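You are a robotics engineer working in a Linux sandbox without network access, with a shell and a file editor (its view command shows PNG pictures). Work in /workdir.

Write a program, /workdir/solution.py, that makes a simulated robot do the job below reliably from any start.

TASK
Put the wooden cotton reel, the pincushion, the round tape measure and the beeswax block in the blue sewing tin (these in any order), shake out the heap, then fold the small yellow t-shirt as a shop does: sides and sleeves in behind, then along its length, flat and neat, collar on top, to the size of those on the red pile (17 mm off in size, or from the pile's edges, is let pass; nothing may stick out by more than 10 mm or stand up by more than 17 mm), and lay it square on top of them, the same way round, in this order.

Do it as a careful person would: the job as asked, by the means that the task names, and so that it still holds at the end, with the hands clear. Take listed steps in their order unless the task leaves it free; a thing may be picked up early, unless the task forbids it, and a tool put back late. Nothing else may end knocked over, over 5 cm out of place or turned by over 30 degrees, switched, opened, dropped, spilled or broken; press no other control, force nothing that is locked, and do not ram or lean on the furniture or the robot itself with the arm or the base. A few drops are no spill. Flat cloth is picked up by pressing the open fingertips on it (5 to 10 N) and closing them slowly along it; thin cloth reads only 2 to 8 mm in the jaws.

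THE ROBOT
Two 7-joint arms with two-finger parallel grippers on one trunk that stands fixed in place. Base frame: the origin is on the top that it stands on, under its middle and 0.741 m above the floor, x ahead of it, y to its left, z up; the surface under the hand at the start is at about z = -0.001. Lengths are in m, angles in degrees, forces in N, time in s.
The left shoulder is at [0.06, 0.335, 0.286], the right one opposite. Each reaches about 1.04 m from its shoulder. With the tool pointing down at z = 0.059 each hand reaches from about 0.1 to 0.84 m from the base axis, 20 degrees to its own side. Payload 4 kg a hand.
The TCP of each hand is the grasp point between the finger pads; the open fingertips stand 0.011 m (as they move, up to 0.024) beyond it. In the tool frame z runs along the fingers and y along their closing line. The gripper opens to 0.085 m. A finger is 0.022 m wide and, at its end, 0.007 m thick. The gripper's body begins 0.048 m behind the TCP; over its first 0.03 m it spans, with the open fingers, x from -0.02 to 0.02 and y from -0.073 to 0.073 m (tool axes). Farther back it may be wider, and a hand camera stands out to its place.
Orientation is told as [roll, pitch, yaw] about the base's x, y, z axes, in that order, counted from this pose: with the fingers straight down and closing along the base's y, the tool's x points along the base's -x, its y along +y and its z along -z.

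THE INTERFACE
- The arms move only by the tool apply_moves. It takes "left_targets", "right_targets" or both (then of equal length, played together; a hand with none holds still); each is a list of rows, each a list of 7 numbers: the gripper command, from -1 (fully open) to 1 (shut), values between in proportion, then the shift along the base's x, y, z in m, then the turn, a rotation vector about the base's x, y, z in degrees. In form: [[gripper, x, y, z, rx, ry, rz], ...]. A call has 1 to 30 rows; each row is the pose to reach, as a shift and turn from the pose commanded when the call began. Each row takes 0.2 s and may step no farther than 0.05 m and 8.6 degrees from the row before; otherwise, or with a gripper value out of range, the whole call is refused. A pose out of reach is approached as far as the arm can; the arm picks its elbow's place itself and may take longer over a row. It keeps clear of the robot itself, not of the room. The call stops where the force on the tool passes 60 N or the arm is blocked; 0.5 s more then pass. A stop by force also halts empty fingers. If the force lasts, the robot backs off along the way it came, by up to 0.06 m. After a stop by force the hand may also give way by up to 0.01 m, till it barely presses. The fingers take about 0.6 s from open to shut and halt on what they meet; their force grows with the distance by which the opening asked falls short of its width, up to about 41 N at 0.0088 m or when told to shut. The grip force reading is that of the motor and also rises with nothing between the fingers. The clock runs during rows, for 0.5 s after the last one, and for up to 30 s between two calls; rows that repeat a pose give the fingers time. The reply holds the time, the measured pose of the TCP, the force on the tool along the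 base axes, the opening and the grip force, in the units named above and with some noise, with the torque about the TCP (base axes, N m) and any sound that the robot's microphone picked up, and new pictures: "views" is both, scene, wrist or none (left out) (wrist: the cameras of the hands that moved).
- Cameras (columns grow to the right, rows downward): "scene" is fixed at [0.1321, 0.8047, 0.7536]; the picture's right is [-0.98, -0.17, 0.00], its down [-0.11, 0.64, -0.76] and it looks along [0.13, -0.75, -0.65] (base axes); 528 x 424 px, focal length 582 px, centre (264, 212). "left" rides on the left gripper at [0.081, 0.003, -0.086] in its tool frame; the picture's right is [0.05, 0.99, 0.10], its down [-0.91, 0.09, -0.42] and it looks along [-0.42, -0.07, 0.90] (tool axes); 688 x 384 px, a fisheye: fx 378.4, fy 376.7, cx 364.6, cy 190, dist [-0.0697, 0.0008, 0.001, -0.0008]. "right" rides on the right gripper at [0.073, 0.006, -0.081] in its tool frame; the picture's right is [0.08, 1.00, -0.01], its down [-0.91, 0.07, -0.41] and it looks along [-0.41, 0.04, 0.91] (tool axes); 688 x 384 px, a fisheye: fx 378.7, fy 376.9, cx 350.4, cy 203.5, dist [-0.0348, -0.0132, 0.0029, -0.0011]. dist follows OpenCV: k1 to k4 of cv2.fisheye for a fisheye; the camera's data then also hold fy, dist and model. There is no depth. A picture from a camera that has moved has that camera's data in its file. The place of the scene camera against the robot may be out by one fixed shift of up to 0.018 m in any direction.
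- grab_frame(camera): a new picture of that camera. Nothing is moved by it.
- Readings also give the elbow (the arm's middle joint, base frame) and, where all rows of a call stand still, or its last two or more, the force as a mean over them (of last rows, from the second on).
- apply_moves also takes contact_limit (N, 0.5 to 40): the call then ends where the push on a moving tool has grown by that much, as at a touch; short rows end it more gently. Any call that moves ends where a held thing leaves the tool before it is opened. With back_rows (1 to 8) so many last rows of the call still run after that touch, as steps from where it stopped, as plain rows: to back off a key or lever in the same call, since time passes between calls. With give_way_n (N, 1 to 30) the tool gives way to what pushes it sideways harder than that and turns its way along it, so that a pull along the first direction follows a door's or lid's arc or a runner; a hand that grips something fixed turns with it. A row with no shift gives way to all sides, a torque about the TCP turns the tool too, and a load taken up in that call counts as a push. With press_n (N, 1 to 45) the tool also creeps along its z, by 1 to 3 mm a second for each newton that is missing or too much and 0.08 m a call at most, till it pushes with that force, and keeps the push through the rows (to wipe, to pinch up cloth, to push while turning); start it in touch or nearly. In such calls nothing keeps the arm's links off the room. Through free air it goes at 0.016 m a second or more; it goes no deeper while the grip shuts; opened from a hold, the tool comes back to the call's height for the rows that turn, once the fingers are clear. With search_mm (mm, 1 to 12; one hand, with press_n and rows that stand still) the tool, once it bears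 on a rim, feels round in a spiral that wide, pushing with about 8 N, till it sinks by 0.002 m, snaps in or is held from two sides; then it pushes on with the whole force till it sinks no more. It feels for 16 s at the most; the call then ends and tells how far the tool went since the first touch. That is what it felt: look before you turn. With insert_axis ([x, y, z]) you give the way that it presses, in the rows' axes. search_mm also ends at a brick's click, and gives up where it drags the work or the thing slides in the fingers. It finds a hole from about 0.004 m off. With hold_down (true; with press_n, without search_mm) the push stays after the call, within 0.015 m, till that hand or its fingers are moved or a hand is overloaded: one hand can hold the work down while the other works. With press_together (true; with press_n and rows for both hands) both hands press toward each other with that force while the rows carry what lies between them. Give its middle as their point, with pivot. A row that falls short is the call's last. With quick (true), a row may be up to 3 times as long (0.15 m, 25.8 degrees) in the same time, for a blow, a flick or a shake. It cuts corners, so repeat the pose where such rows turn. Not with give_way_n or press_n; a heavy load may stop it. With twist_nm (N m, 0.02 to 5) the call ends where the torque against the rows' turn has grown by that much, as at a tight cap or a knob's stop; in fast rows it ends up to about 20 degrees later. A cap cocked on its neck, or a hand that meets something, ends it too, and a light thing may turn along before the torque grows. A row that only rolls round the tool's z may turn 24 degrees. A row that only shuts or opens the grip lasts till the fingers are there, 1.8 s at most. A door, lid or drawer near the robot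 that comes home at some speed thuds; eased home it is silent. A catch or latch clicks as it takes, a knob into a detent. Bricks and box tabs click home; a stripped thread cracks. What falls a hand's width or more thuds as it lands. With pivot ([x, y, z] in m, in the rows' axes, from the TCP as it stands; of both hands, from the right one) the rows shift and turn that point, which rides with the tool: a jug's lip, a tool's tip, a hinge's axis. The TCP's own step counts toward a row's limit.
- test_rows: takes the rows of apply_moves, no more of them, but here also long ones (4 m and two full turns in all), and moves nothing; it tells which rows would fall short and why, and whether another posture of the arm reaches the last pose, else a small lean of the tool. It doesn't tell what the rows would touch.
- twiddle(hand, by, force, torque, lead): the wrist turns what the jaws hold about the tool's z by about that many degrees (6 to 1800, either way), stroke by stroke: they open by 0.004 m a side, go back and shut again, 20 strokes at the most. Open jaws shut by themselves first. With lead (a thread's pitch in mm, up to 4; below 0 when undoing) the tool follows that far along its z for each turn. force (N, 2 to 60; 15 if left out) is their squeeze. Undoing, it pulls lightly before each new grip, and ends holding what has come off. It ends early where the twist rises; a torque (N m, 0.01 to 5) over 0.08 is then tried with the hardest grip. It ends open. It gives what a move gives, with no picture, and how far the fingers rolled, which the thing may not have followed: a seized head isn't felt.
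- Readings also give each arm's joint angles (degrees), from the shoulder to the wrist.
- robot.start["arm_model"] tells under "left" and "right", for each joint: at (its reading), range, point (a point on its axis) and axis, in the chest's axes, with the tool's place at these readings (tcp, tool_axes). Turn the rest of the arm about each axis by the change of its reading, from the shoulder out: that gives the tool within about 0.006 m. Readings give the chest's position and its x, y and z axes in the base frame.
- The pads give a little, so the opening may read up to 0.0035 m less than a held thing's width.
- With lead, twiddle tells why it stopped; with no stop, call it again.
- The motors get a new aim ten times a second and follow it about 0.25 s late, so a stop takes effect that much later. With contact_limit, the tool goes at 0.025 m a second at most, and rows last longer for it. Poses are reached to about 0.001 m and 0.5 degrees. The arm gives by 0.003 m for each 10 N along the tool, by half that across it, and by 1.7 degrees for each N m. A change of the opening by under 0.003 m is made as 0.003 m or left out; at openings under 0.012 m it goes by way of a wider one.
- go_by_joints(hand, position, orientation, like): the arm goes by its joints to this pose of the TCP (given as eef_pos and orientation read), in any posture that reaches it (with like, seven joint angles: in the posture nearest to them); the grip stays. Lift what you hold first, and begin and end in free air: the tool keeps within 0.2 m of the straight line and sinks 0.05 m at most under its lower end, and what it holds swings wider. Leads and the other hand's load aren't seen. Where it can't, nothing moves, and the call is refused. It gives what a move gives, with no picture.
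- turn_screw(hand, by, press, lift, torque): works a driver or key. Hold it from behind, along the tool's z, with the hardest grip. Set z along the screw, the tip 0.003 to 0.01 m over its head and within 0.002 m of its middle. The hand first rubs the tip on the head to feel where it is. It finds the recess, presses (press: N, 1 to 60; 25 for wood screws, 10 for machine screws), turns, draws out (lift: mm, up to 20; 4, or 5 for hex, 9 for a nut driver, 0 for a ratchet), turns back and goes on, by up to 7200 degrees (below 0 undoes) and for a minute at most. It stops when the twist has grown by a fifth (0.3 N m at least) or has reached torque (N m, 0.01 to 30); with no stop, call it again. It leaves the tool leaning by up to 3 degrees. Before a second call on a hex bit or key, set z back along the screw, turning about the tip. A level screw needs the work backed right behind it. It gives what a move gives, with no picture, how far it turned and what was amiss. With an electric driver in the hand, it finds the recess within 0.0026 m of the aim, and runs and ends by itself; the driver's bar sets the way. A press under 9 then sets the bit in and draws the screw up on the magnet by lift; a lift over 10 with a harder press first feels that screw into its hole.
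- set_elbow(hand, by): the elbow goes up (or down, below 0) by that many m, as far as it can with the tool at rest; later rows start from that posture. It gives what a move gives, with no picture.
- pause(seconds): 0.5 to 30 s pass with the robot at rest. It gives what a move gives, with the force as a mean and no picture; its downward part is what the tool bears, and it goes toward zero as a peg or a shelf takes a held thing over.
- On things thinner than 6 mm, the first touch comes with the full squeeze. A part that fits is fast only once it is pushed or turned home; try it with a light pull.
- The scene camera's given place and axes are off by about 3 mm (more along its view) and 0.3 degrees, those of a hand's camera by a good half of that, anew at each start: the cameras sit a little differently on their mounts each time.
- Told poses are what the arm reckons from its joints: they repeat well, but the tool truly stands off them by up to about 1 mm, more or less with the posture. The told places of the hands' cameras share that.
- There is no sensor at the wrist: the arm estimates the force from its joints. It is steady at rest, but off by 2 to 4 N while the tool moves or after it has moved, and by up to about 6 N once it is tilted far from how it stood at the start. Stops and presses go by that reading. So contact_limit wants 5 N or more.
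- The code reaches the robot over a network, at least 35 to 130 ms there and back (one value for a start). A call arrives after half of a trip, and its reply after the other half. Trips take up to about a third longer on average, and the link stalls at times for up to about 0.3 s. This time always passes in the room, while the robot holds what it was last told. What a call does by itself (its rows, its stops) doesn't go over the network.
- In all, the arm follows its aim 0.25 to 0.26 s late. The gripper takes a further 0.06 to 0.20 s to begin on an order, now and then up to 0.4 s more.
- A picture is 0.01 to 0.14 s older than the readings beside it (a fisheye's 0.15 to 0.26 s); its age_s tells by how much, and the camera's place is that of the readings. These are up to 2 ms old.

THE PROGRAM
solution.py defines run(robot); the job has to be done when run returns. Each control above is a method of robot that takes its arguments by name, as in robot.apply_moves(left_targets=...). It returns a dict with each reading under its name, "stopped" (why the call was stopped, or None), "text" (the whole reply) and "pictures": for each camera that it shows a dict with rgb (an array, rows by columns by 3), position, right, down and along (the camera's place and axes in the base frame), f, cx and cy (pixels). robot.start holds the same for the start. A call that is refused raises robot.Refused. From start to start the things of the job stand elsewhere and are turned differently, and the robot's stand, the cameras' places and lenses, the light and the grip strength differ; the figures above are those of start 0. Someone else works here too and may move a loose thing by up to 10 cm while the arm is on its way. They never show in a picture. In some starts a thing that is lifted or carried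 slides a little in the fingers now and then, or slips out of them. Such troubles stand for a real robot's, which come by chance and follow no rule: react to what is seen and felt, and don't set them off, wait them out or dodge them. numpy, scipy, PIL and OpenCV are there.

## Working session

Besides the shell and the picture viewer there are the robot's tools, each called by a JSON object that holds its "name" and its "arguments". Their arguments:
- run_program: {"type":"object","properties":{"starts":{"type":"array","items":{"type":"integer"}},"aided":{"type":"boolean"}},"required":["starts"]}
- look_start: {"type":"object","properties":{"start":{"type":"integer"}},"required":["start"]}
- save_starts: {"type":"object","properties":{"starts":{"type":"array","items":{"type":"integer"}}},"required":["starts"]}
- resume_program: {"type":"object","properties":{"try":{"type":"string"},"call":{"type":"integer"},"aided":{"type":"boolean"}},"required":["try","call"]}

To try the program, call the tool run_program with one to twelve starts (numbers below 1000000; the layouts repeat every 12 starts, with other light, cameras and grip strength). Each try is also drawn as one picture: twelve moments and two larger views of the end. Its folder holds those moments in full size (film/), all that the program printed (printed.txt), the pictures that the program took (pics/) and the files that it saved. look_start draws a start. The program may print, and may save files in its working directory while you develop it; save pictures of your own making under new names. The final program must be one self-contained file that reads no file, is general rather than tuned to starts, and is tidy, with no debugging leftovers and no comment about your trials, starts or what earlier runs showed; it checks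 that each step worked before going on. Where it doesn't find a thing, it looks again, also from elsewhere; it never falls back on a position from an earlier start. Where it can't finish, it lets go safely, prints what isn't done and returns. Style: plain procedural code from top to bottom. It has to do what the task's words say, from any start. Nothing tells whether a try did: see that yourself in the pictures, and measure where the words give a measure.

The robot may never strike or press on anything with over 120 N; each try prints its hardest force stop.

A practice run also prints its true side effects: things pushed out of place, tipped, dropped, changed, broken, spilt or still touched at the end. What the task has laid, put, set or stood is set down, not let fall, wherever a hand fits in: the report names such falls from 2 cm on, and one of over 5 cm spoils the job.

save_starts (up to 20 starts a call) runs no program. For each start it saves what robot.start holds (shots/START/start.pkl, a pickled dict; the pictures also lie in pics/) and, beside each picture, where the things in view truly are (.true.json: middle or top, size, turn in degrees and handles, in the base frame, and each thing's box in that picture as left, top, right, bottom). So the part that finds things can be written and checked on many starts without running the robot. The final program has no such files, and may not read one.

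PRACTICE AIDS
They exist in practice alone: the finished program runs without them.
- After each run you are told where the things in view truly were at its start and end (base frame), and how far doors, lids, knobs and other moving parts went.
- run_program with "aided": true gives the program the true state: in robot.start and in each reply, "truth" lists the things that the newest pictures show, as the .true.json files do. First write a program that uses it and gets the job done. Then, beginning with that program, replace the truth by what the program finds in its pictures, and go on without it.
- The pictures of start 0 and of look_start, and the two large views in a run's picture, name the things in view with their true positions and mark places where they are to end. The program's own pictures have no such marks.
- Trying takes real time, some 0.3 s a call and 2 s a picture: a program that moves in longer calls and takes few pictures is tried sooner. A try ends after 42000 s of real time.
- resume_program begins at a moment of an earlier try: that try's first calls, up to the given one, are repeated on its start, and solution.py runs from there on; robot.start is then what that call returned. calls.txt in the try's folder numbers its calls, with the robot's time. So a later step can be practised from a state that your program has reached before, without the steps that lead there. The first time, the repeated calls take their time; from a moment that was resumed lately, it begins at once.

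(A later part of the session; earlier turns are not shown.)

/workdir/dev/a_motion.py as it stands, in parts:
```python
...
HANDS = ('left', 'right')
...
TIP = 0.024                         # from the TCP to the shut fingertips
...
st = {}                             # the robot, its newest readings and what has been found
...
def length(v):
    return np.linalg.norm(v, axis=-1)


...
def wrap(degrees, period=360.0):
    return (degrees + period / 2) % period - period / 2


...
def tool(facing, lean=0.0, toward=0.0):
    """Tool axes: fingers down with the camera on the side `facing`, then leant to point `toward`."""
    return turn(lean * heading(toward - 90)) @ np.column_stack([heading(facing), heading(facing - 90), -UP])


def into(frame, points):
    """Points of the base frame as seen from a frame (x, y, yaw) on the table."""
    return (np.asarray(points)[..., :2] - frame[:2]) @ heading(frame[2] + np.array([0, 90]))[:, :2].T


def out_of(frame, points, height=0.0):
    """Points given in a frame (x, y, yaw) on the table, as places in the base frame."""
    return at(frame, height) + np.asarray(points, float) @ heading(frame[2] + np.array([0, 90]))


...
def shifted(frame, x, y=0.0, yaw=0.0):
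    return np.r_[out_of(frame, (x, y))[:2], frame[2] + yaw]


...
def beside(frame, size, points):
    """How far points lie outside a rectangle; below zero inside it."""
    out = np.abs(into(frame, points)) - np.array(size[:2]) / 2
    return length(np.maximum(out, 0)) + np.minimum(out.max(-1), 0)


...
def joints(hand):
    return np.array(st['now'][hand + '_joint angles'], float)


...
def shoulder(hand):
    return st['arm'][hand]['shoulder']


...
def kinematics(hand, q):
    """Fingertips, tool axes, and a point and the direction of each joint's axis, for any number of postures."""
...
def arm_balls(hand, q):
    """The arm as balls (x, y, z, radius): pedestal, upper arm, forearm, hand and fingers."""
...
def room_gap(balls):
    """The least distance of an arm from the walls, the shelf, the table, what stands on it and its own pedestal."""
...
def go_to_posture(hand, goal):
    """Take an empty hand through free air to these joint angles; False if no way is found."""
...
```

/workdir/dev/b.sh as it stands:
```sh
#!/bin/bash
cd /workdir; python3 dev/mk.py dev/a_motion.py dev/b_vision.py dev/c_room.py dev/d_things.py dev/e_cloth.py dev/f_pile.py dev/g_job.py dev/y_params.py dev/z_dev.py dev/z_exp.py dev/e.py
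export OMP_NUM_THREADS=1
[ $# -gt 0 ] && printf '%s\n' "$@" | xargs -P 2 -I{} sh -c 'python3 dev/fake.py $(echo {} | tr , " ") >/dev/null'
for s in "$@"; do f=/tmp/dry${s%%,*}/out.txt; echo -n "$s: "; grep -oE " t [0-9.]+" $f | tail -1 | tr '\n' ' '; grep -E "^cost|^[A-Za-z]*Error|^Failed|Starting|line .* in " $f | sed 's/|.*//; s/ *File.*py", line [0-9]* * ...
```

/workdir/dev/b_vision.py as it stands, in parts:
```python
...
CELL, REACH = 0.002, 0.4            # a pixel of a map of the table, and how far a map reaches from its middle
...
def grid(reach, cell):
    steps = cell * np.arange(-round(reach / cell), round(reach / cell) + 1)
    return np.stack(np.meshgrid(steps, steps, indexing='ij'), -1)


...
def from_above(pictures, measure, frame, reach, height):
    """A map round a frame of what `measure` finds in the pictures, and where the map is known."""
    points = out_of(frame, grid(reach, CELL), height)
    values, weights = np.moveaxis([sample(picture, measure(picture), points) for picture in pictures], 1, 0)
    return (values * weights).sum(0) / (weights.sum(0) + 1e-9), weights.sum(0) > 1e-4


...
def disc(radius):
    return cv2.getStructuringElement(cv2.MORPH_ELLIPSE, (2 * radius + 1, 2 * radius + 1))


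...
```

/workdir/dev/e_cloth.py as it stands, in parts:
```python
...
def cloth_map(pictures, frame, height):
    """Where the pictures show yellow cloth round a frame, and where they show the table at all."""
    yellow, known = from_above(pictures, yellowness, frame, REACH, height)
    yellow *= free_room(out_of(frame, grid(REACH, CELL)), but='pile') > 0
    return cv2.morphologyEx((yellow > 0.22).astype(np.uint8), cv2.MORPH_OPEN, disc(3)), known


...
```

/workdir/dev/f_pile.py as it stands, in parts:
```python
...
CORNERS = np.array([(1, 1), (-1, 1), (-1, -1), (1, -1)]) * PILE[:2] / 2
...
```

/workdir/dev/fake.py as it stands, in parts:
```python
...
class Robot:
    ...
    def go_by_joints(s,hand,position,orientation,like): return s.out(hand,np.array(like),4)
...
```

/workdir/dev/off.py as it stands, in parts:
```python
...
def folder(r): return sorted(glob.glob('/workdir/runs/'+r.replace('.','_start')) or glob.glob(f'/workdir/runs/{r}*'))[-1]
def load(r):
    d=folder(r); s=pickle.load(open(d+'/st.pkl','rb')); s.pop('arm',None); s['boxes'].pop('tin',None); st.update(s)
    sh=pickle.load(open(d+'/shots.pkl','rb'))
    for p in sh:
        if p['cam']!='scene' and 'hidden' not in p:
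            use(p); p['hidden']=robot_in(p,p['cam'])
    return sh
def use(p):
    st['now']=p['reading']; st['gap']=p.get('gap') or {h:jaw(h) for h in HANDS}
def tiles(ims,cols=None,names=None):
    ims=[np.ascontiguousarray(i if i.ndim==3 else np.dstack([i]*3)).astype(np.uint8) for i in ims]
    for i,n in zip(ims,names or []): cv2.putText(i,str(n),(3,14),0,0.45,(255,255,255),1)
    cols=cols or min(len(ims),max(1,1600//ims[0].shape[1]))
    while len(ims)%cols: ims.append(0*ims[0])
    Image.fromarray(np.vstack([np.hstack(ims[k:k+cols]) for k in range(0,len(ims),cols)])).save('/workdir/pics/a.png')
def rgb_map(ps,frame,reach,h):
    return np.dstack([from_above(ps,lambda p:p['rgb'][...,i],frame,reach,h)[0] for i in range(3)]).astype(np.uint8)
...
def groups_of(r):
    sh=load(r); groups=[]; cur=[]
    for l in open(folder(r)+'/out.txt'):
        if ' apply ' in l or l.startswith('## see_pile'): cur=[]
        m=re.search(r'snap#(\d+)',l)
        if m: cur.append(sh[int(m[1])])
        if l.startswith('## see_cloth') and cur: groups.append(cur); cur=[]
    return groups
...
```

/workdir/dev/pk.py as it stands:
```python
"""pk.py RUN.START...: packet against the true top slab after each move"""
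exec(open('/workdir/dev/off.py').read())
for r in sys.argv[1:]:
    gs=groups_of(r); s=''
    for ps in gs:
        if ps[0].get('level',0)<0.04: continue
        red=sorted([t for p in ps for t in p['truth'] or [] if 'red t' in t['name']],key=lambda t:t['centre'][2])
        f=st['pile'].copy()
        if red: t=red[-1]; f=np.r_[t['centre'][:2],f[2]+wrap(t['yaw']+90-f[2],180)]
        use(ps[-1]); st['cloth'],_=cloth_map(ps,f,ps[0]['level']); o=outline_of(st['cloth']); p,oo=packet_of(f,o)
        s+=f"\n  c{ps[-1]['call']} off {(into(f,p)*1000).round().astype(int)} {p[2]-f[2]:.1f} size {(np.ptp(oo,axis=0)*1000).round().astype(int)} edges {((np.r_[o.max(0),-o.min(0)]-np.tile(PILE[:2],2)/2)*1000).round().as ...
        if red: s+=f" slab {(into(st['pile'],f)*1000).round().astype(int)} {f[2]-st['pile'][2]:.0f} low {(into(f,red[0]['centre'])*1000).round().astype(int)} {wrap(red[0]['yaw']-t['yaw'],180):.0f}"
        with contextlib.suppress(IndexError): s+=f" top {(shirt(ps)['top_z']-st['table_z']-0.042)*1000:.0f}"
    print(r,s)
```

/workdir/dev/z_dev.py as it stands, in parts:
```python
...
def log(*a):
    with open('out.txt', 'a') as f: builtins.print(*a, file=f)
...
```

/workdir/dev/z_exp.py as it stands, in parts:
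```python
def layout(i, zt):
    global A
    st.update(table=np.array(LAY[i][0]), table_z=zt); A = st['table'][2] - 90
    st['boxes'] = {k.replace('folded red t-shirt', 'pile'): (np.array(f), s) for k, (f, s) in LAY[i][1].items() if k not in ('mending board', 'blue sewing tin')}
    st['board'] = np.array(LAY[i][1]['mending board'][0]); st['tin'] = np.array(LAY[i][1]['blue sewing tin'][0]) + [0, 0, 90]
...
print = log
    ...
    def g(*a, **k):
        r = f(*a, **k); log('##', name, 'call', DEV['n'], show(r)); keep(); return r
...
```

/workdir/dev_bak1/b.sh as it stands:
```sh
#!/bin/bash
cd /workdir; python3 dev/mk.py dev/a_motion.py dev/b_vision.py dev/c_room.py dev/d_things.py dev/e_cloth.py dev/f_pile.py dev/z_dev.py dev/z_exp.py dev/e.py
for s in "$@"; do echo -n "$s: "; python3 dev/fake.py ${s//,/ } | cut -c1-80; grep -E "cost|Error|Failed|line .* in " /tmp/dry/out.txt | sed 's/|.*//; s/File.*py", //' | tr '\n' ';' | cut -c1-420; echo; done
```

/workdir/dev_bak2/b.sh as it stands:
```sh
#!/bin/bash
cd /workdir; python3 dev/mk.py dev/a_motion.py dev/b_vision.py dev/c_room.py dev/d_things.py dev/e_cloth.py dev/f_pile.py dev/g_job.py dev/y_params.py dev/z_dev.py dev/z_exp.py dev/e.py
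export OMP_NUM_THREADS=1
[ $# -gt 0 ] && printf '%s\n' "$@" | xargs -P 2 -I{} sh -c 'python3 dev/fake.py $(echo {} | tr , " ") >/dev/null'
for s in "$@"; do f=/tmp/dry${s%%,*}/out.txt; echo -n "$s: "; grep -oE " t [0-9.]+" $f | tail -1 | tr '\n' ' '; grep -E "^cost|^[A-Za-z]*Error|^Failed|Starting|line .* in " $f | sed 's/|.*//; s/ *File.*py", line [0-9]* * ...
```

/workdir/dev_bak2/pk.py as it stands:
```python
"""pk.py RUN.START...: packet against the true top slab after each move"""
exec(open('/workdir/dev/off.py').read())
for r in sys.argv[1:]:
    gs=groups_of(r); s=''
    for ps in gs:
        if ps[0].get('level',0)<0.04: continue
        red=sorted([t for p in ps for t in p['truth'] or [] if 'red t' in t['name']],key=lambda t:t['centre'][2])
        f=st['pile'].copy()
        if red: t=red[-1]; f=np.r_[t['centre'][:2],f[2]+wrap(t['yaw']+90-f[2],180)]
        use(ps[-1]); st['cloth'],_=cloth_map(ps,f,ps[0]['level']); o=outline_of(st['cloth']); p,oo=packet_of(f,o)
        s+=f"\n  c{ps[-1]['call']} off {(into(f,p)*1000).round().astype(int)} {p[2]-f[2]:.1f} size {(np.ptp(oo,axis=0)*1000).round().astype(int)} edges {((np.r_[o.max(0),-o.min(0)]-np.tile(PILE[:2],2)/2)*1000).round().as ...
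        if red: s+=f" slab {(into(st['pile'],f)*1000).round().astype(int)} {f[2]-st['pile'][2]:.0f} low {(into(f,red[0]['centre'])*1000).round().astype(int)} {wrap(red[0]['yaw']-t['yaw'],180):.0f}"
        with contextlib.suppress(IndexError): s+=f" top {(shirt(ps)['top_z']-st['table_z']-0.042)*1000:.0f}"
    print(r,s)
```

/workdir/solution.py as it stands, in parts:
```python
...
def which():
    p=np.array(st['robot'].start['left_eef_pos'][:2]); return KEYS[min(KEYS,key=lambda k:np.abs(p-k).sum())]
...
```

```bash
cd /workdir; python3 - <<'E'
import json
for n in (0,7):
    import glob
    for f in glob.glob(f'shots/{n}/pics/*.true.json'):
        d=json.load(open(f)); d=d if isinstance(d,list) else d.get('things',d)
        for t in d:
            if 'red' in t['name']: print(n,f[-20:],{k:v for k,v in t.items() if k!='box'})
E
python3 dev/pk.py 032.0 032.4 032.5 032.6 032.7 032.31 2>&1 | cut -c1-220
```

```text
0 /000_scene.true.json {'name': 'folded red t-shirt', 'centre': [0.081, 0.527, 0.031], 'size': [0.189, 0.229, 0.021], 'yaw': -99.0, 'tilt': 0, 'foot_top_z': [0.02, 0.041]}
0 /000_scene.true.json {'name': 'folded red t-shirt', 'centre': [0.08, 0.523, 0.009], 'size': [0.189, 0.229, 0.021], 'yaw': -101.0, 'tilt': 0, 'foot_top_z': [-0.003, 0.022]}
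0 /000_right.true.json {'name': 'folded red t-shirt', 'centre': [0.081, 0.527, 0.031], 'size': [0.189, 0.229, 0.021], 'yaw': -99.0, 'tilt': 0, 'foot_top_z': [0.02, 0.041]}
0 /000_right.true.json {'name': 'folded red t-shirt', 'centre': [0.08, 0.523, 0.009], 'size': [0.189, 0.229, 0.021], 'yaw': -101.0, 'tilt': 0, 'foot_top_z': [-0.003, 0.022]}
0 s/000_left.true.json {'name': 'folded red t-shirt', 'centre': [0.081, 0.527, 0.031], 'size': [0.189, 0.229, 0.021], 'yaw': -99.0, 'tilt': 0, 'foot_top_z': [0.02, 0.041]}
0 s/000_left.true.json {'name': 'folded red t-shirt', 'centre': [0.08, 0.523, 0.009], 'size': [0.189, 0.229, 0.021], 'yaw': -101.0, 'tilt': 0, 'foot_top_z': [-0.003, 0.022]}
032.0 
  c155 off [ 52 -11] 2.3 size [229 189] edges [ 50  -7 -48   8] slab [-18   0] -1 low [14 -6] -1 top 40
  c162 off [-6 15] 5.7 size [234 195] edges [ -3  24  11 -19] slab [-18   0] -1 low [14 -6] -1 top 41
  c169 off [-27  19] -8.2 size [233 199] edges [-27  20  33  -7] slab [-18   0] -1 low [14 -6] -1 top 38
  c176 off [-39  21] 4.1 size [216 201] edges [-48  27  39 -19] slab [-15  -3] 0 low [13 -5] -2 top 41
032.4 
  c175 off [27 -6] 5.2 size [225 229] edges [ 18  22 -28  22] slab [2 0] -2 low [5 0] -1 top 38
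  c185 off [-22  -5] -8.0 size [227 220] edges [-23   4  28  25] slab [2 0] -2 low [5 0] -1 top 39
  c197 off [-46 -15] 10.4 size [194 215] edges [-61   8  35  24] slab [3 0] -2 low [4 0] -1 top 40
032.5 
  c161 off [65 -2] 2.2 size [217 190] edges [ 58   4 -68   2] slab [-37   0] 1 low [27 -8] -2 top 34
  c170 off [34 -6] -11.7 size [219 187] edges [ 31   6 -30  16] slab [-37   0] 1 low [27 -8] -2 top 36
  c180 off [ 33 -11] -11.5 size [222 189] edges [ 24  -3 -30  18] slab [-36   1] 1 low [26 -8] -2 top 36
  c189 off [  9 -10] 6.3 size [221 198] edges [ 9  2 -9 11] slab [-36   1] 1 low [26 -8] -2 top 40
  c198 off [-16   0] -6.0 size [226 195] edges [-27   4  20   8] slab [-36   1] 1 low [26 -8] -2 top 41
032.6 
  c151 off [17 12] -20.0 size [237 195] edges [28 36  2 22] slab [-6  4] 3 low [13 -2] -5 top 37
  c158 off [-22  -6] -1.9 size [247 194] edges [-14  -8  33  16] slab [-6  4] 3 low [13 -2] -5 top 36
032.7 
  c177 off [ 71 -18] -5.3 size [256 269] edges [ 72  22 -53  57] slab [2 1] -0 low [4 1] -1 top 34
  c186 off [ 7 28] -9.7 size [263 203] edges [ 16  44   9 -16] slab [2 1] -0 low [4 1] -1 top 35
  c202 off [-29  -7] -5.3 size [248 212] edges [-21   2  41  22] slab [2 1] -0 low [4 1] -1 top 32
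032.31 
  c197 off [ 93 -51] 7.7 size [232 232] edges [ 80 -22 -66  74] slab [-10   8] 10 low [14 -9] -12 top 40
```

```bash
cd /workdir; cat > /tmp/p.py <<'E'
exec(open('/workdir/dev/off.py').read())
ims=[];names=[]
for r in ('032.0','032.5','032.7'):
    sh=load(r); cur=[]; gs=[]
    for l in open(folder(r)+'/out.txt'):
        if ' apply ' in l or l.startswith('## see_cloth'): cur=[]
        m=re.search(r'snap#(\d+)',l)
        if m: cur.append(sh[int(m[1])])
        if l.startswith('## see_pile'): gs.append(cur); cur=[]
    for ps in [gs[-1]]+[g for g in groups_of(r) if g[0].get('level',0)>0.04][:1]:
        fr=st['pile'].copy(); reach=0.18; CELL=0.001
        im=np.ascontiguousarray(rgb_map(ps,fr,reach,0.036)[::-1,::-1]); px=lambda p:((reach-into(fr,p)[:,::-1])/CELL).astype(np.int32)
        cv2.polylines(im,[px(out_of(fr,CORNERS))],1,(255,255,255))
        red=sorted([t for p in ps for t in p['truth'] or [] if 'red t' in t['name']],key=lambda t:t['centre'][2]); t=red[-1]; f=np.r_[t['centre'][:2],fr[2]+wrap(t['yaw']+90-fr[2],180)]
        cv2.polylines(im,[px(out_of(f,CORNERS))],1,(0,255,255)); print(r,into(fr,f),f[2]-fr[2],[into(fr,p['position']) for p in ps])
        ims.append(im);names.append(r)
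tiles(ims[::2]+ims[1::2],3)
E
python3 /tmp/p.py
```

```text
032.0 [ 0.001 -0.002] 0.4856707425556692 [array([-0.056, -0.082])]
032.0 [-0.018  0.   ] -0.5143292574443308 [array([0.118, 0.082])]
032.5 [0.002 0.002] -1.1379595699246465 [array([0.006, 0.005]), array([ 0.059, -0.03 ])]
032.5 [-0.037  0.   ] 0.8620404300753535 [array([0.011, 0.215])]
032.7 [0.002 0.001] -0.1047142245702446 [array([ 0.146, -0.16 ]), array([-0.101,  0.182])]
032.7 [0.002 0.001] -0.1047142245702446 [array([ 0.005, -0.113]), array([ 0.172, -0.165])]
```

View /workdir/pics/a.png

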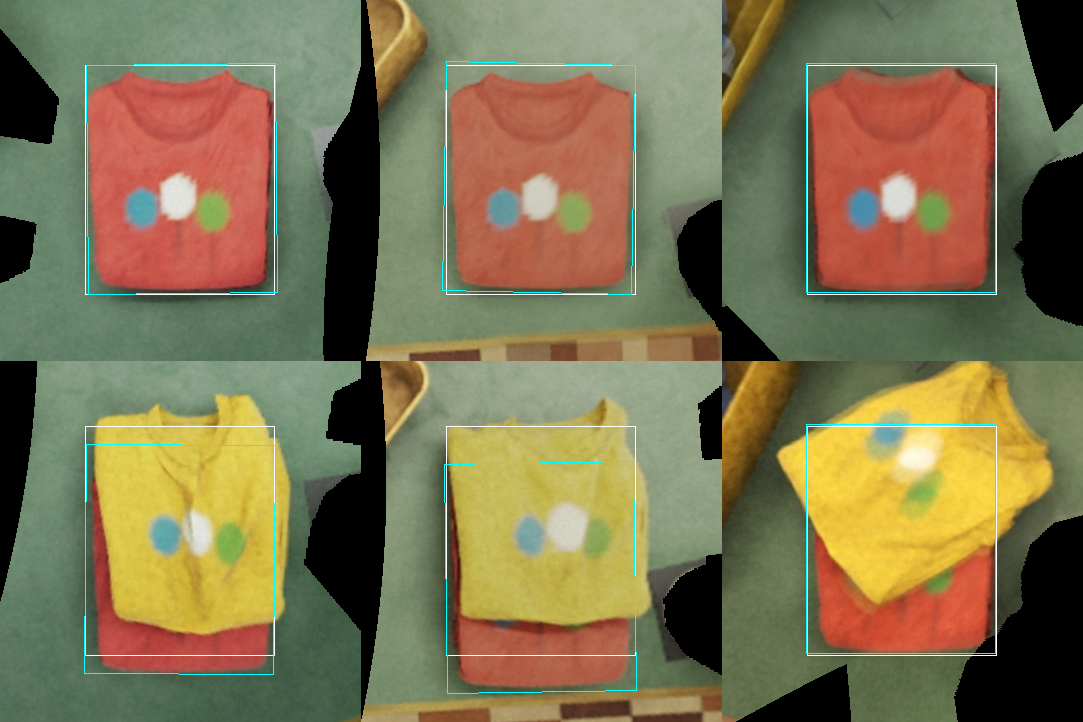

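```bash
cd /workdir; cat > /tmp/p.py <<'E'
exec(open('/workdir/dev/off.py').read())
SLAB=(0.2,0.176)
def fit(pictures, frame, h=0.036, k=1.0):
    red, known = from_above(pictures, redness, frame, 0.2, h)
    covered = cv2.dilate(cloth_map(pictures, frame, h+0.012)[0], disc(3))[100:-100,100:-100] > 0
    votes = (np.where(red > 0.6, 1, -1) * (known & ~covered)).astype(np.float32)
    frames = np.array([np.dstack([grid(0.05, CELL), np.full((51, 51), yaw)]) for yaw in np.arange(-12, 12.1, 1.0)])
    scores = np.array([cv2.matchTemplate(votes, (beside(shifted(f[25,25], -0.009), SLAB, grid(0.15, CELL)) < 0).astype(np.float32), cv2.TM_CCORR) for f in frames])
    scores -= k*(length(frames[..., :2]) / CELL*3 + 3*np.abs(frames[..., 2]))
    return shifted(frame, *frames.reshape(-1, 3)[scores.argmax()])
for r in sys.argv[1:]:
    gs=groups_of(r); fs=[st['pile'].copy() for _ in range(3)]
    for ps in gs:
        if ps[0].get('level',0)<0.04: continue
        red=sorted([t for p in ps for t in p['truth'] or [] if 'red t' in t['name']],key=lambda t:t['centre'][2])
        if not red: continue
        t=red[-1]; f=np.r_[t['centre'][:2],st['pile'][2]+wrap(t['yaw']+90-st['pile'][2],180)]
        use(ps[-1]); fs=[fit(ps,x,h,k) for x,(h,k) in zip(fs,((0.036,1),(0.028,1),(0.02,1)))]
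        print(r,'slab',(into(st['pile'],f)*1000).round(),round(f[2]-st['pile'][2]),'err',*[f"{(into(f,x)*1000).round()} {x[2]-f[2]:.0f} |" for x in fs],[(into(f,p['position'])*100).round() for p in ps])
E
python3 /tmp/p.py 032.0 032.4 032.5 032.6 032.7 032.31 034.7 035.7 036.7 2>&1 | sed 's/array//g' | cut -c1-170
```

```text
032.0 slab [-18.   0.] -1 err [-2. -0.] 1 | [-8. -2.] 2 | [-12.  -2.] 3 | [([14.,  8.])]
032.0 slab [-18.   0.] -1 err [6. 0.] -0 | [ 7. -4.] -0 | [ 9. -7.] 1 | [([7., 9.])]
032.0 slab [-18.   0.] -1 err [ 8. -2.] -0 | [10. -6.] -0 | [13. -9.] 1 | [([-3., 12.])]
032.0 slab [-15.  -3.] 0 err [11. -1.] -0 | [15. -5.] -0 | [15. -6.] 1 | [([2., 9.])]
032.4 slab [2. 0.] -2 err [-2.  2.] 1 | [-6.  1.] 2 | [-10.  -3.] 1 | [([10., 22.])]
032.4 slab [2. 0.] -2 err [10. -6.] -1 | [12. -6.] 0 | [14. -6.] -1 | [([ -3., -10.]), ([ 3., 12.])]
032.4 slab [3. 0.] -2 err [11. -0.] 0 | [13.  0.] 1 | [15.  2.] 0 | [([ -5., -12.]), ([0., 4.])]
032.5 slab [-37.   0.] 1 err [ 3. -0.] -1 | [-1. -4.] -1 | [-3. -6.] 1 | [([ 5., 21.])]
032.5 slab [-37.   0.] 1 err [-3.  4.] -1 | [-3.  2.] -1 | [-4.  6.] 1 | [([26.,  4.]), ([-11.,  -5.])]
032.5 slab [-36.   1.] 1 err [-0. -3.] -1 | [-2. -5.] -1 | [-4. -3.] 1 | [([0., 8.]), ([-1., -4.])]
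032.5 slab [-36.   1.] 1 err [22. -5.] 0 | [24. -5.] 0 | [-4. -3.] 1 | [([-0.,  8.]), ([-2., -4.])]
032.5 slab [-36.   1.] 1 err [10. -3.] -2 | [14. -3.] -2 | [20. -2.] -4 | [([-18.,  12.]), ([-20., -11.])]
032.6 slab [-6.  4.] 3 err [ 2. -2.] -3 | [-2. -2.] -1 | [-4. -3.] -1 | [([-1.,  7.]), ([ 4., -1.])]
032.6 slab [-6.  4.] 3 err [-0.  0.] 2 | [2. 2.] 0 | [4. 2.] 1 | [([-5.,  7.])]
032.7 slab [2. 1.] 0 err [-4. -5.] -1 | [-8. -3.] -1 | [-14.  -1.] -1 | [([  0., -11.]), ([ 17., -17.])]
032.7 slab [2. 1.] 0 err [2. 1.] -3 | [-2.  1.] -2 | [-4.  1.] -2 | [([ 8., -6.])]
032.7 slab [2. 1.] 0 err [6. 4.] 1 | [6. 6.] -1 | [6. 8.] -1 | [([ 4., -7.]), ([-22.,  10.]), ([11.,  2.]), ([11.,  2.])]
032.31 slab [-10.   8.] 10 err [4. 1.] 2 | [3. 4.] 2 | [1. 8.] 2 | [([ -1., -13.]), ([  9., -18.]), ([  2., -20.]), ([  2., -20.])]
034.7 slab [2. 1.] 0 err [-4. -1.] 0 | [-6. -1.] 1 | [-8. -5.] 1 | [([ 0., 10.]), ([-3., 14.])]
034.7 slab [2. 1.] 1 err [-4. -1.] -1 | [-6. -3.] 0 | [-8. -5.] 1 | [([ 0., 10.]), ([-3., 14.])]
034.7 slab [0. 1.] 1 err [ 2. -1.] -1 | [-0. -3.] 0 | [-2. -5.] 1 | [([ 1., 10.]), ([-4., 14.])]
035.7 slab [-18. -10.] 11 err [-2.  0.] 0 | [-5. -3.] 0 | [-8. -7.] 0 | [([ 4., 10.]), ([ 2., 15.])]
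035.7 slab [-21. -15.] 16 err [-2. -1.] 0 | [-5. -4.] 0 | [-8. -7.] 0 | [([ 6., 10.]), ([ 3., 15.])]
035.7 slab [-22. -16.] 18 err [-3. -2.] -2 | [-4. -4.] 0 | [-7. -7.] 0 | [([ 6., 10.]), ([ 3., 15.])]
036.7 slab [1. 2.] 1 err [-1.  2.] 1 | [-3.  0.] 1 | [-5. -4.] 1 | [([ 1., 10.]), ([-3., 14.])]
036.7 slab [-5. -1.] 7 err [3. 2.] 0 | [1. 0.] 2 | [ 0. -2.] 3 | [([ 2., 10.]), ([-1., 14.])]
036.7 slab [-5. -1.] 7 err [4. 3.] 1 | [-0.  1.] 3 | [-1. -1.] 4 | [([ 2., 10.]), ([-1., 14.])]
```

{"name": "save_starts", "arguments": {"starts": [23,35,43,47,55,59,67,71,79,83,91,95,103,107,115,119]}}

```text
shots/23: start.pkl, pics/000_scene.true.json, pics/000_right.true.json, pics/000_left.true.json
shots/35: start.pkl, pics/000_scene.true.json, pics/000_right.true.json, pics/000_left.true.json
shots/43: start.pkl, pics/000_scene.true.json, pics/000_right.true.json, pics/000_left.true.json
shots/47: start.pkl, pics/000_scene.true.json, pics/000_right.true.json, pics/000_left.true.json
shots/55: start.pkl, pics/000_scene.true.json, pics/000_right.true.json, pics/000_left.true.json
shots/59: start.pkl, pics/000_scene.true.json, pics/000_right.true.json, pics/000_left.true.json
shots/67: start.pkl, pics/000_scene.true.json, pics/000_right.true.json, pics/000_left.true.json
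shots/71: start.pkl, pics/000_scene.true.json, pics/000_right.true.json, pics/000_left.true.json
shots/79: start.pkl, pics/000_scene.true.json, pics/000_right.true.json, pics/000_left.true.json
shots/83: start.pkl, pics/000_scene.true.json, pics/000_right.true.json, pics/000_left.true.json
shots/91: start.pkl, pics/000_scene.true.json, pics/000_right.true.json, pics/000_left.true.json
shots/95: start.pkl, pics/000_scene.true.json, pics/000_right.true.json, pics/000_left.true.json
shots/103: start.pkl, pics/000_scene.true.json, pics/000_right.true.json, pics/000_left.true.json
shots/107: start.pkl, pics/000_scene.true.json, pics/000_right.true.json, pics/000_left.true.json
shots/115: start.pkl, pics/000_scene.true.json, pics/000_right.true.json, pics/000_left.true.json
shots/119: start.pkl, pics/000_scene.true.json, pics/000_right.true.json, pics/000_left.true.json
```

```bash
cd /workdir; cat dev/mk.py; cat dev/fake.py; cat > /tmp/q.py <<'E'
exec(open('/workdir/dev/off.py').read())
SEEN=pickle.load(open('/workdir/dev/seen.pkl','rb'))
for L in range(12):
    st.update(SEEN[L]); print('L',L,[into(st['table'],shoulder(h)) for h in HANDS],end=' ')
    for n in sorted(int(x) for x in os.listdir('shots')):
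        if n%12==L:
            s=pickle.load(open(f'shots/{n}/start.pkl','rb')); z=[t['foot_top_z'][0] for f in glob.glob(f'shots/{n}/pics/*.true.json') for t in (lambda d:d if isinstance(d,list) else d['things'])(json.load(open(f))) if 'board' in t['name']]
            print(f"| {n} z{z[0]*1000 if z else 99:.0f} q2 {s['left_joint angles'][1]:.0f},{s['right_joint angles'][1]:.0f}",end=' ')
    print()
E
python3 /tmp/q.py
```

```text
import sys,pickle,glob,json,numpy as np,os
keys={}
if os.path.exists('dev/keys.pkl'): keys=pickle.load(open('dev/keys.pkl','rb'))
for f in glob.glob('shots/*/start.pkl'):
    n=int(f.split('/')[1])
    if n in [v[0] for v in keys.values()]: continue
    s=pickle.load(open(f,'rb'))
    zt=[t['foot_top_z'][0] for c in ('scene','left','right') for t in json.load(open(f'shots/{n}/pics/000_{c}.true.json'))['things'] if t['name']=='mending board'][0]
    keys[tuple(s['left_eef_pos'][:2])]=(n,zt)
pickle.dump(keys,open('dev/keys.pkl','wb'))
L=pickle.load(open('dev/layouts.pkl','rb'))
lay={i:([float(x) for x in B]+[float(a+90)],{k:(t['centre'][:2]+[t['yaw']],t['size'][:2]+[t['foot_top_z'][1]-T['mending board']['foot_top_z'][0]]) for k,t in T.items() if k in('mending board','blue sewing tin','dark willow basket','wicker basket','folded red t-shirt')}) for i,(a,B,u,v,T) in L.items()}
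src=''.join(open(f).read() for f in sys.argv[1:])
src+=f"\nKEYS={keys!r}\nLAY={lay!r}\ndef which():\n    p=np.array(st['robot'].start['left_eef_pos'][:2]); return KEYS[min(KEYS,key=lambda k:np.abs(p-k).sum())]\n"
s=pickle.load(open('shots/0/start.pkl','rb'))
src+=f"ARM0={ {k:s[k] for k in ('arm_model','chest position')}!r}\n"
open('solution.py','w').write(src); compile(src,'s','exec')
"""kinematic dry run: fake.py start [run folder with shots.pkl for the truth]"""
import sys,pickle,os,json,numpy as np
from scipy.spatial.transform import Rotation
G={'DRY':True}
exec(compile(open('/workdir/solution.py').read(),'/workdir/solution.py','exec'),G)
class Robot:
    class Refused(Exception): pass
    def __init__(s,n,reading=None,truth=None):
        s.start=pickle.load(open(f'/workdir/shots/{n}/start.pkl','rb'))
        if reading: s.start.update(reading)
        s.r=dict(s.start); s.truth=truth or json.load(open(f'/workdir/shots/{n}/pics/000_scene.true.json'))['things']
    def out(s,h,q,dt=0):
        p,R,_,_=G['kinematics'](h,q); p=p-G['TIP']*R[:,2]; s.r=dict(s.r); s.r.update({h+'_eef_pos':p.round(4).tolist(),h+'_orientation':Rotation.from_matrix(R@G['tool'](180).T).as_euler('xyz',degrees=True).tolist(),h+'_joint angles':list(q),'text':'','t':round(s.r['t']+dt,1)}); return s.r
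    def go_by_joints(s,hand,position,orientation,like): return s.out(hand,np.array(like),4)
    def apply_moves(s,**kw):
        for h in G['HANDS']:
            if h+'_targets' in kw:
                q=np.array(s.r[h+'_joint angles']); p,R,_,_=G['kinematics'](h,q); p=p-G['TIP']*R[:,2]; n=len(kw[h+'_targets']); assert n<=30
                last=np.zeros(7); k=3 if kw.get('quick') else 1
                for row in kw[h+'_targets']:
                    assert np.linalg.norm(np.array(row[1:4])-last[1:4])<=0.05*k; last=np.array(row)
                    A=Rotation.from_rotvec(row[4:],degrees=True).as_matrix()@R; q=G['settle'](h,q,p+row[1:4]+G['TIP']*A[:,2],A)[0]
                s.out(h,q); s.r[h+'_finger_gap']=round(max(0.003,(1-row[0])/2*0.085),4)
        s.r['t']=round(s.r['t']+0.2*n+0.7,1)
        return s.r
    def pause(s,seconds): return s.r
    def grab_frame(s,camera): return dict(pictures=s.start['pictures'],truth=s.truth)
if __name__=='__main__':
    reading=truth=None
    if len(sys.argv)>2:
        sh=pickle.load(open(f'/workdir/runs/{sys.argv[2]}/shots.pkl','rb'))[int(sys.argv[3])]; reading,truth=sh['reading'],sh['truth']
    D='/tmp/dry'+sys.argv[1]; os.makedirs(D,exist_ok=True); os.chdir(D); open('out.txt','w').close()
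    G['DRY']=True
    G['run'](Robot(int(sys.argv[1]),reading,truth)); print(open('out.txt').read().splitlines()[-2][:150])
L 0 [array([0.767, 0.588]), array([0.118, 0.708])] | 0 z-1 q2 11,21 | 12 z-3 q2 20,27 | 24 z-5 q2 8,21 
L 1 [array([0.772, 0.671]), array([0.112, 0.682])] | 1 z-9 q2 19,17 
L 2 [array([0.782, 0.628]), array([0.123, 0.662])] | 2 z-7 q2 27,28 
L 3 [array([0.802, 0.685]), array([0.143, 0.656])] | 3 z-7 q2 14,24 
L 4 [array([1.344, 0.666]), array([0.684, 0.654])] | 4 z-6 q2 34,5 | 16 z-10 q2 39,14 | 28 z-1 q2 38,6 
L 5 [array([0.75 , 0.692]), array([0.1  , 0.578])] | 5 z-1 q2 -26,18 
L 6 [array([0.771, 0.665]), array([0.112, 0.645])] | 6 z-9 q2 23,25 
L 7 [array([1.   , 0.315]), array([0.488, 0.731])] | 7 z-6 q2 8,22 | 19 z-9 q2 -36,23 | 31 z-1 q2 35,12 | 43 z-4 q2 -20,10 | 55 z-7 q2 -15,11 | 67 z-4 q2 20,20 | 79 z-6 q2 -40,14 | 91 z-5 q2 -24,16 | 103 z-10 q2 -44,22 | 115 z-10 q2 -9,23 
L 8 [array([0.853, 0.739]), array([0.212, 0.583])] | 8 z0 q2 25,28 | 20 z-5 q2 20,33 | 32 z-4 q2 15,10 | 44 z0 q2 15,20 | 56 z-8 q2 18,19 | 68 z-5 q2 17,15 | 80 z-9 q2 25,20 | 92 z-3 q2 5,22 | 104 z0 q2 34,18 | 116 z-1 q2 35,16 | 128 z-5 q2 14,19 | 140 z-5 q2 34,14 
L 9 [array([0.767, 0.556]), array([0.12 , 0.685])] | 9 z-9 q2 2,23 
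L 10 [array([0.789, 0.664]), array([0.133, 0.59 ])] | 10 z-4 q2 -40,16 
L 11 [array([0.998, 0.335]), array([0.448, 0.7  ])] | 11 z-6 q2 34,30 | 23 z-2 q2 17,25 | 35 z-7 q2 24,22 | 47 z-6 q2 20,17 | 59 z-4 q2 15,22 | 71 z-3 q2 29,33 | 83 z-7 q2 13,19 | 95 z-4 q2 13,25 | 107 z-8 q2 22,18 | 119 z0 q2 14,22 
```

```bash
cd /workdir; cat > /tmp/q.py <<'E'
exec(open('/workdir/dev/off.py').read())
SEEN=pickle.load(open('/workdir/dev/seen.pkl','rb'))
print(st['arm']['left']['range'].T, st['arm']['left']['axis'], st['arm']['left']['point'], st['arm']['left']['at'])
for n in (5,10,7,19,31,43,55,67,79,91,103,115):
    st.update(SEEN[n%12]); s=pickle.load(open(f'shots/{n}/start.pkl','rb')); print(n,s['left_joint angles'],s['left_eef_pos'],into(st['table'],s['left_eef_pos']),s['left_elbow'],into(st['table'],s['left_elbow']))
E
python3 /tmp/q.py; grep -n "go_by\|stopped" runs/032_start19/out.txt | cut -c1-200 | head -12;  grep -n "go_by" runs/032_start7/out.txt | grep "| l" | sed 's/.* q //' | tr '\n' ' ' | cut -c1-1500
```

```text
[[-175. -126. -175.    2. -175. -117. -175.]
 [ 175.  126.  175.  145.  175.  117.  175.]] [[ 0.     0.    -1.   ]
 [ 0.058  0.998  0.   ]
 [ 0.191 -0.011  0.982]
 [-0.486  0.868  0.104]
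 [ 0.813  0.493 -0.309]
 [-0.519  0.855 -0.   ]
 [ 0.001  0.    -1.   ]] [[ 0.06   0.33  -0.128]
 [ 0.06   0.335  0.   ]
 [ 0.101  0.339  0.206]
 [ 0.144  0.332  0.412]
 [ 0.317  0.429  0.347]
 [ 0.403  0.481  0.315]
 [ 0.403  0.481  0.147]] [   3.34   11.     33.1    98.87   -6.3    71.95 -148.84]
5 [90.7, -26.5, 56.4, 99.5, 21.8, 95.4, 144.9] [0.3227, 0.3275, 0.3878] [0.793 0.433] [0.071, 0.5131, 0.665] [0.932 0.713]
10 [111.6, -39.8, 74.1, 100.2, 38.0, 92.0, 139.7] [0.4031, 0.3646, 0.3188] [0.862 0.327] [0.1671, 0.5721, 0.6131] [1.042 0.585]
7 [-6.0, 8.3, -27.7, 89.9, 3.9, 82.7, 158.1] [0.4041, 0.219, 0.3538] [0.697 0.118] [0.117, 0.3419, 0.7031] [0.974 0.263]
19 [-116.7, -36.1, -69.5, 100.6, -33.6, 93.1, -130.4] [0.3741, 0.3352, 0.3261] [0.807 0.068] [0.1649, 0.0999, 0.6219] [0.755 0.378]
31 [-40.4, 34.8, -93.9, 96.4, 34.8, 86.9, 123.6] [0.3999, 0.2267, 0.3123] [0.706 0.116] [0.2308, 0.4919, 0.635] [1.019 0.081]
43 [-97.6, -19.7, -81.2, 96.1, -19.4, 87.1, -162.0] [0.3697, 0.2734, 0.3528] [0.761 0.11 ] [0.069, 0.1823, 0.68] [0.88  0.401]
55 [110.0, -15.2, 70.0, 112.1, 14.9, 73.8, 135.1] [0.3137, 0.2074, 0.2973] [0.745 0.195] [0.1049, 0.4251, 0.6928] [1.046 0.22 ]
67 [-47.1, 19.5, -85.0, 86.1, 19.5, 92.0, 143.0] [0.3906, 0.2423, 0.388] [0.724 0.113] [0.1441, 0.4359, 0.6839] [1.03  0.183]
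79 [-107.3, -39.8, -72.2, 97.1, -37.8, 95.6, -144.3] [0.3906, 0.2434, 0.3231] [0.725 0.113] [0.1318, 0.066, 0.6052] [0.75  0.425]
91 [123.3, -23.9, 80.4, 90.0, 23.6, 93.7, 137.9] [0.3884, 0.2469, 0.387] [0.729 0.112] [0.159, 0.4619, 0.6729] [1.041 0.155]
103 [-111.6, -43.8, -61.7, 92.7, -39.5, 107.0, -135.3] [0.3786, 0.2615, 0.3649] [0.747 0.111] [0.1609, 0.052, 0.5861] [0.721 0.412]
115 [90.7, -8.8, 55.3, 97.1, 7.2, 88.0, 144.0] [0.3188, 0.199, 0.3824] [0.736 0.196] [0.0689, 0.389, 0.7022] [1.041 0.271]
2:[1] go_by 2s t 3.6 +3.6 | r [ 0.304 -0.282  0.487] lean 26 gap 0.0851 F [-1.9, -0.5, 0.6] q [-25, -14, 0, 86, -27, 106, 88]
4:[3] go_by 3s t 8.3 +4.7 | r [ 0.318 -0.295  0.496] lean 21 gap 0.0851 F [-0.6, -0.5, -1.3] q [-15, -16, 0, 84, -18, 99, 17]
6:[5] go_by 2s t 11.5 +3.2 | l [0.245 0.124 0.234] lean 33 gap 0.0851 F [-1.3, 0.7, -0.4] q [-91, -30, -64, 132, -50, 92, -89]
7:[6] go_by 3s t 15.8 +4.3 | l [-0.114  0.427  0.358] lean 17 gap 0.0851 F [0.4, -0.1, 0.4] q [-131, -4, 6, 100, 8, 100, -18]
9:[8] go_by 3s t 21.0 +5.2 | r [0.074 0.169 0.499] lean 32 gap 0.0851 F [-2.6, 0.6, 1.1] q [74, 4, -5, 72, -15, 76, -15]
11:[10] go_by 4s t 26.8 +5.8 cpu 2.9 | r [0.407 0.039 0.201] lean 16 gap 0.0851 F [-1.9, 0.6, 2.9] q [47, 37, 17, 73, -23, 82, 21]
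12:[11] go_by 2s t 28.9 +2.1 | r [ 0.605 -0.061  0.146] lean 0 gap 0.0851 F [-0.6, 0.8, 0.3] q [26, 47, -1, 60, 1, 73, 37]
18:[16] go_by 1s t 39.9 +2.1 | r [0.355 0.087 0.304] lean 8 gap 0.0196 F [-1.1, 0.6, 0.7] q [48, 27, -2, 68, -8, 84, 18]
21:[18] go_by 5s t 48.6 +8.7 cpu 1.4 | r [0.251 0.169 0.153] lean 0 gap 0.0196 F [-1.1, 1.1, 0.1] q [70, 36, 1, 79, -1, 64, -106]
23:[20] go_by 1s t 49.6 +1.0 | r [0.247 0.172 0.153] lean 0 gap 0.0196 F [-2.5, 1.0, 0.2] q [70, 37, 1, 79, -1, 64, -107]
31:[28] go_by 3s t 68.0 +4.4 | r [0.356 0.045 0.302] lean 4 gap 0.0625 F [-1.1, 0.9, 0.2] q [52, 26, 2, 69, -2, 89, -160]
34:[30] go_by 3s t 72.8 +4.8 cpu 1.3 | r [0.212 0.102 0.149] lean 0 gap 0.0625 F [-0.7, 1.0, 1.1] q [70, 28, -1, 96, 1, 56, -109]
[20, 26, 0, 96, 0, 59, 150] [21, -18, 1, 120, 0, 78, 150] [-38, -10, 2, 113, 0, 77, 149] [45, 14, -4, 118, 2, 48, 20] [45, 14, -4, 117, 1, 49, 21] [29, 25, -1, 98, 0, 57, 8] [28, 26, -1, 97, 0, 57, 9] [-16, -18, 1, 118, -4, 81, 99] [-68, 0, 9, 119, -10, 78, 96] [-4, -21, -11, 125, -5, 73, 25] [69, 24, -2, 108, 1, 47, -47] [-2, 22, -20, 129, -11, 61, 132] [-3, 23, -27, 133, -7, 57, 156] [27, 20, -3, 68, -19, 104, 142] [33, 50, -2, 59, 1, 71, 96] [-4, -21, 0, 124, -17, 67, 60] [75, 17, -4, 120, 2, 43, 51] [45, 8, -28, 99, -22, 69, -50] [13, 14, 2, 128, -20, 26, -134] [86, -27, 0, 108, -10, 91, -69] [135, -10, -6, 103, -2, 77, -13] [160, -2, -7, 95, 18, 83, 9] [64, -27, -26, 124, 12, 71, 12] [-5, -1, 6, 133, 0, 48, 9] [-6, -18, -1, 120, 0, 78, 10] [149, 1, -4, 130, -8, 54, 132] [127, 16, -4, 110, 2, 54, 101] [141, 17, -1, 68, 7, 100, 30] [157, -8, -5, 116, 23, 81, 145] [137, 19, 2, 84, 6, 95, 151] [148, 17, -4, 87, 15, 99, 129] [148, -1, -4, 83, 3, 102, 79] [131, -25, -1, 117, 7, 78, 129] [84, 1, 2, 81, 5, 96, 148] [59, 32, 2, 65, -20, 83,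 86] [66, -2, 2, 103, -20, 77, 90] [81, -13, -1, 120, -20, 75, 94] [98, -36, 0, 128, -15, 68, 114] 
```

```bash
cd /workdir; cat dev/e_lamp.py; tail -12 runs/032_start19/out.txt | cut -c1-200; grep -n -B2 -A2 '!!' runs/032_start19/out.txt | cut -c1-220 | tail -12
```

```text
def main():
    n, zt = which(); layout(n % 12, zt); st['gap'] = {h: 0.085 for h in HANDS}
    rng = np.random.default_rng(0)
    for hand, e, t in (('left', (0.95, 0.3, 0.55), (1.3, 0.28, 0.76)), ('left', (0.9, 0.5, 0.62), (1.0, 0.28, 0.76)), ('left', (1.2, 0.15, 0.5), (1.25, 0.3, 0.76)),
                                             ('right', (0.5, 0.3, 0.5), (0.2, 0.28, 0.76)), ('right', (0.45, 0.55, 0.62), (0.3, 0.28, 0.76))):
        q = rng.uniform([-120, -30, -80, 20, -170, -110, -170], [120, 80, 80, 135, 170, 110, 170], (60000, 7))
        tip, axes, _, _ = kinematics(hand, q); cam = st['camera'][hand]
        eye = tip + axes @ cam['position']; d = axes @ rays(cam, [cam['cx'], 0.7 * cam['cy']])
        c = 30 * length(eye - T(*e)) + 20 * length(d - unit(T(*t) - eye)); k = np.argsort(c)[:400]
        q, eye = q[k], eye[k]; cost = c[k] + strain(hand, q, np.ones(len(q), bool), arm_balls(OTHER[hand], joints(OTHER[hand])))
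        for i in np.argsort(cost)[:10]:
            if cost[i] < BARRED and go_to_posture(hand, q[i]): log('## cost', cost[i], into(st['table'], eye[i]), eye[i][2]); look(hand); break
SHELF_HEIGHT = 0.73
    try: _begin(best)
         ~~~~~~^^^^^^
  File "solution.py", line 492, in begin
    if arrive(second) and (there or arrive(first)):
       ~~~~~~^^^^^^^^
  File "solution.py", line 485, in arrive
    return go_to_posture(hand, best['q'][hand][0])
  File "solution.py", line 463, in go_to_posture
    raise Failed('the %s arm was stopped on its way' % hand)
<run_path>.Failed: the left arm was stopped on its way

real total 124
60-[54] go_by 4s t 131.4 +7.0 | l [0.204 0.336 0.255] lean 10 gap 0.0851 F [0.9, 0.3, -0.3] q [2, -13, 8, 124, -1, 79, 18]
61-[55] go_by 2s t 133.9 +2.5 | l [0.254 0.298 0.235] lean 7 gap 0.0851 F [-1.3, 2.7, 0.3] q [16, -6, 7, 122, 0, 71, 19]
62:    !! the left upper arm leant on something, up to 238 N
63:    !! stopped (left hand): the arm was blocked (upper arm on something outside); the commanded pose is now the measured one
64-goal {'left': (array([ 47.572,  14.292,   0.   , 117.941,   0.002,  47.77 ,  22.425]), array([0.286, 0.08 , 0.149]))} [array([ 15.6,  -6.4,   7.2, 122.4,  -0.2,  71. ,  18.8]), array([  32.9,    6.4,    3.6,   98.3,  
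65-[56] go_by 3s t 139.2 +5.3 | l [-0.062  0.146  0.378] lean 6 gap 0.0851 F [0.7, -0.4, -0.5] q [115, -18, -3, 104, -3, 88, -40]
66:    !! the left upper arm leant on something, up to 10 N
67-[57] snap#11 left  top 0.101 open 0.21 own [[0.237, -0.208, -0.008], [0.174, -0.169, -0.008], [0.196, -0.05, -0.008], [0.167, -0.257, -0.008]] neck [0.117, -0.091, -0.004]
68-[58] apply 1s t 140.6 +1.4 | l [0.017 0.161 0.378] lean 7 gap 0.0851 F [-0.9, -0.3, -1.0] q [114, -24, 9, 107, 0, 92, -27]
```

```bash
cd /workdir; cat > dev/e.py <<'E'
def goq(q):
    tip, axes, _, _ = kinematics('left', q)
    r = st['now'] = st['robot'].go_by_joints(hand='left', position=(tip - TIP * axes[:, 2]).tolist(), orientation=Rotation.from_matrix(axes @ tool(180).T).as_euler('xyz', degrees=True).tolist(), like=q.tolist())
    return [l for l in r['text'].split('\n') if 'leant' in l or 'blocked' in l]
def main():
    n, zt = which(); layout(n % 12, zt); log('z', zt, into(st['table'], shoulder('left')))
    s = np.sign(joints('left')[1]); out = wrap(-(st['table'][2] + 90))
    for az, q3 in ((0, 0), (20, 0), (-20, 0), (-45, 0), (-90, 0), (-135, 0), (-180, 0), (-225, 0), (-270, 0)):
        q = np.array([out + az, 20 * s, q3, 115 if az > -100 else 135, 0, 70 if az > -100 else 45, 0.]); 
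        try:
            now = joints('left'); goq(np.r_[now[0], 20 * s, now[2], q[3:6], now[6]]) if az else None
            if room_gap(arm_balls('left', np.array([q, q * [1, -1, 1, 1, 1, 1, 1]]))).min() < 0.0: log('no room', az); continue
            if not go_to_posture('left', q): log('no way', az); continue
            for a in np.arange(14, -15, -2.0):
                q[1] = a * s; t = goq(q)
                if t: log('## az', az, 'touch', joints('left'), st['now']['left_elbow'], into(st['table'], st['now']['left_elbow']), t[0][:70]); q[1] = 20 * s; goq(q); break
            else: log('## az', az, 'passed'); s = -s; q[1] = 20 * s; goq(q)
        except Exception as e: log('## az', az, 'exc', str(e)[:100])
_room_gap = joint_room
def joint_room(hand, q): return np.minimum(_room_gap(hand, q), np.sign(joints(hand)[1]) * q[..., 1] - 10)
E
dev/b.sh 103 107; grep -E "^##|^no" /tmp/dry103/out.txt /tmp/dry107/out.txt | cut -c1-100
```

```text
103:  t 384.0 
107:  t 524.0 
/tmp/dry103/out.txt:## az 0 passed
/tmp/dry103/out.txt:## az 20 passed
/tmp/dry103/out.txt:no room -20
/tmp/dry103/out.txt:no room -45
/tmp/dry103/out.txt:## az -90 passed
/tmp/dry103/out.txt:## az -135 passed
/tmp/dry103/out.txt:no room -180
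/tmp/dry103/out.txt:## az -225 passed
/tmp/dry103/out.txt:## az -270 passed
/tmp/dry107/out.txt:## az 0 passed
/tmp/dry107/out.txt:## az 20 passed
/tmp/dry107/out.txt:## az -20 passed
/tmp/dry107/out.txt:no room -45
/tmp/dry107/out.txt:## az -90 passed
/tmp/dry107/out.txt:## az -135 passed
/tmp/dry107/out.txt:## az -180 passed
/tmp/dry107/out.txt:## az -225 passed
/tmp/dry107/out.txt:## az -270 passed
```

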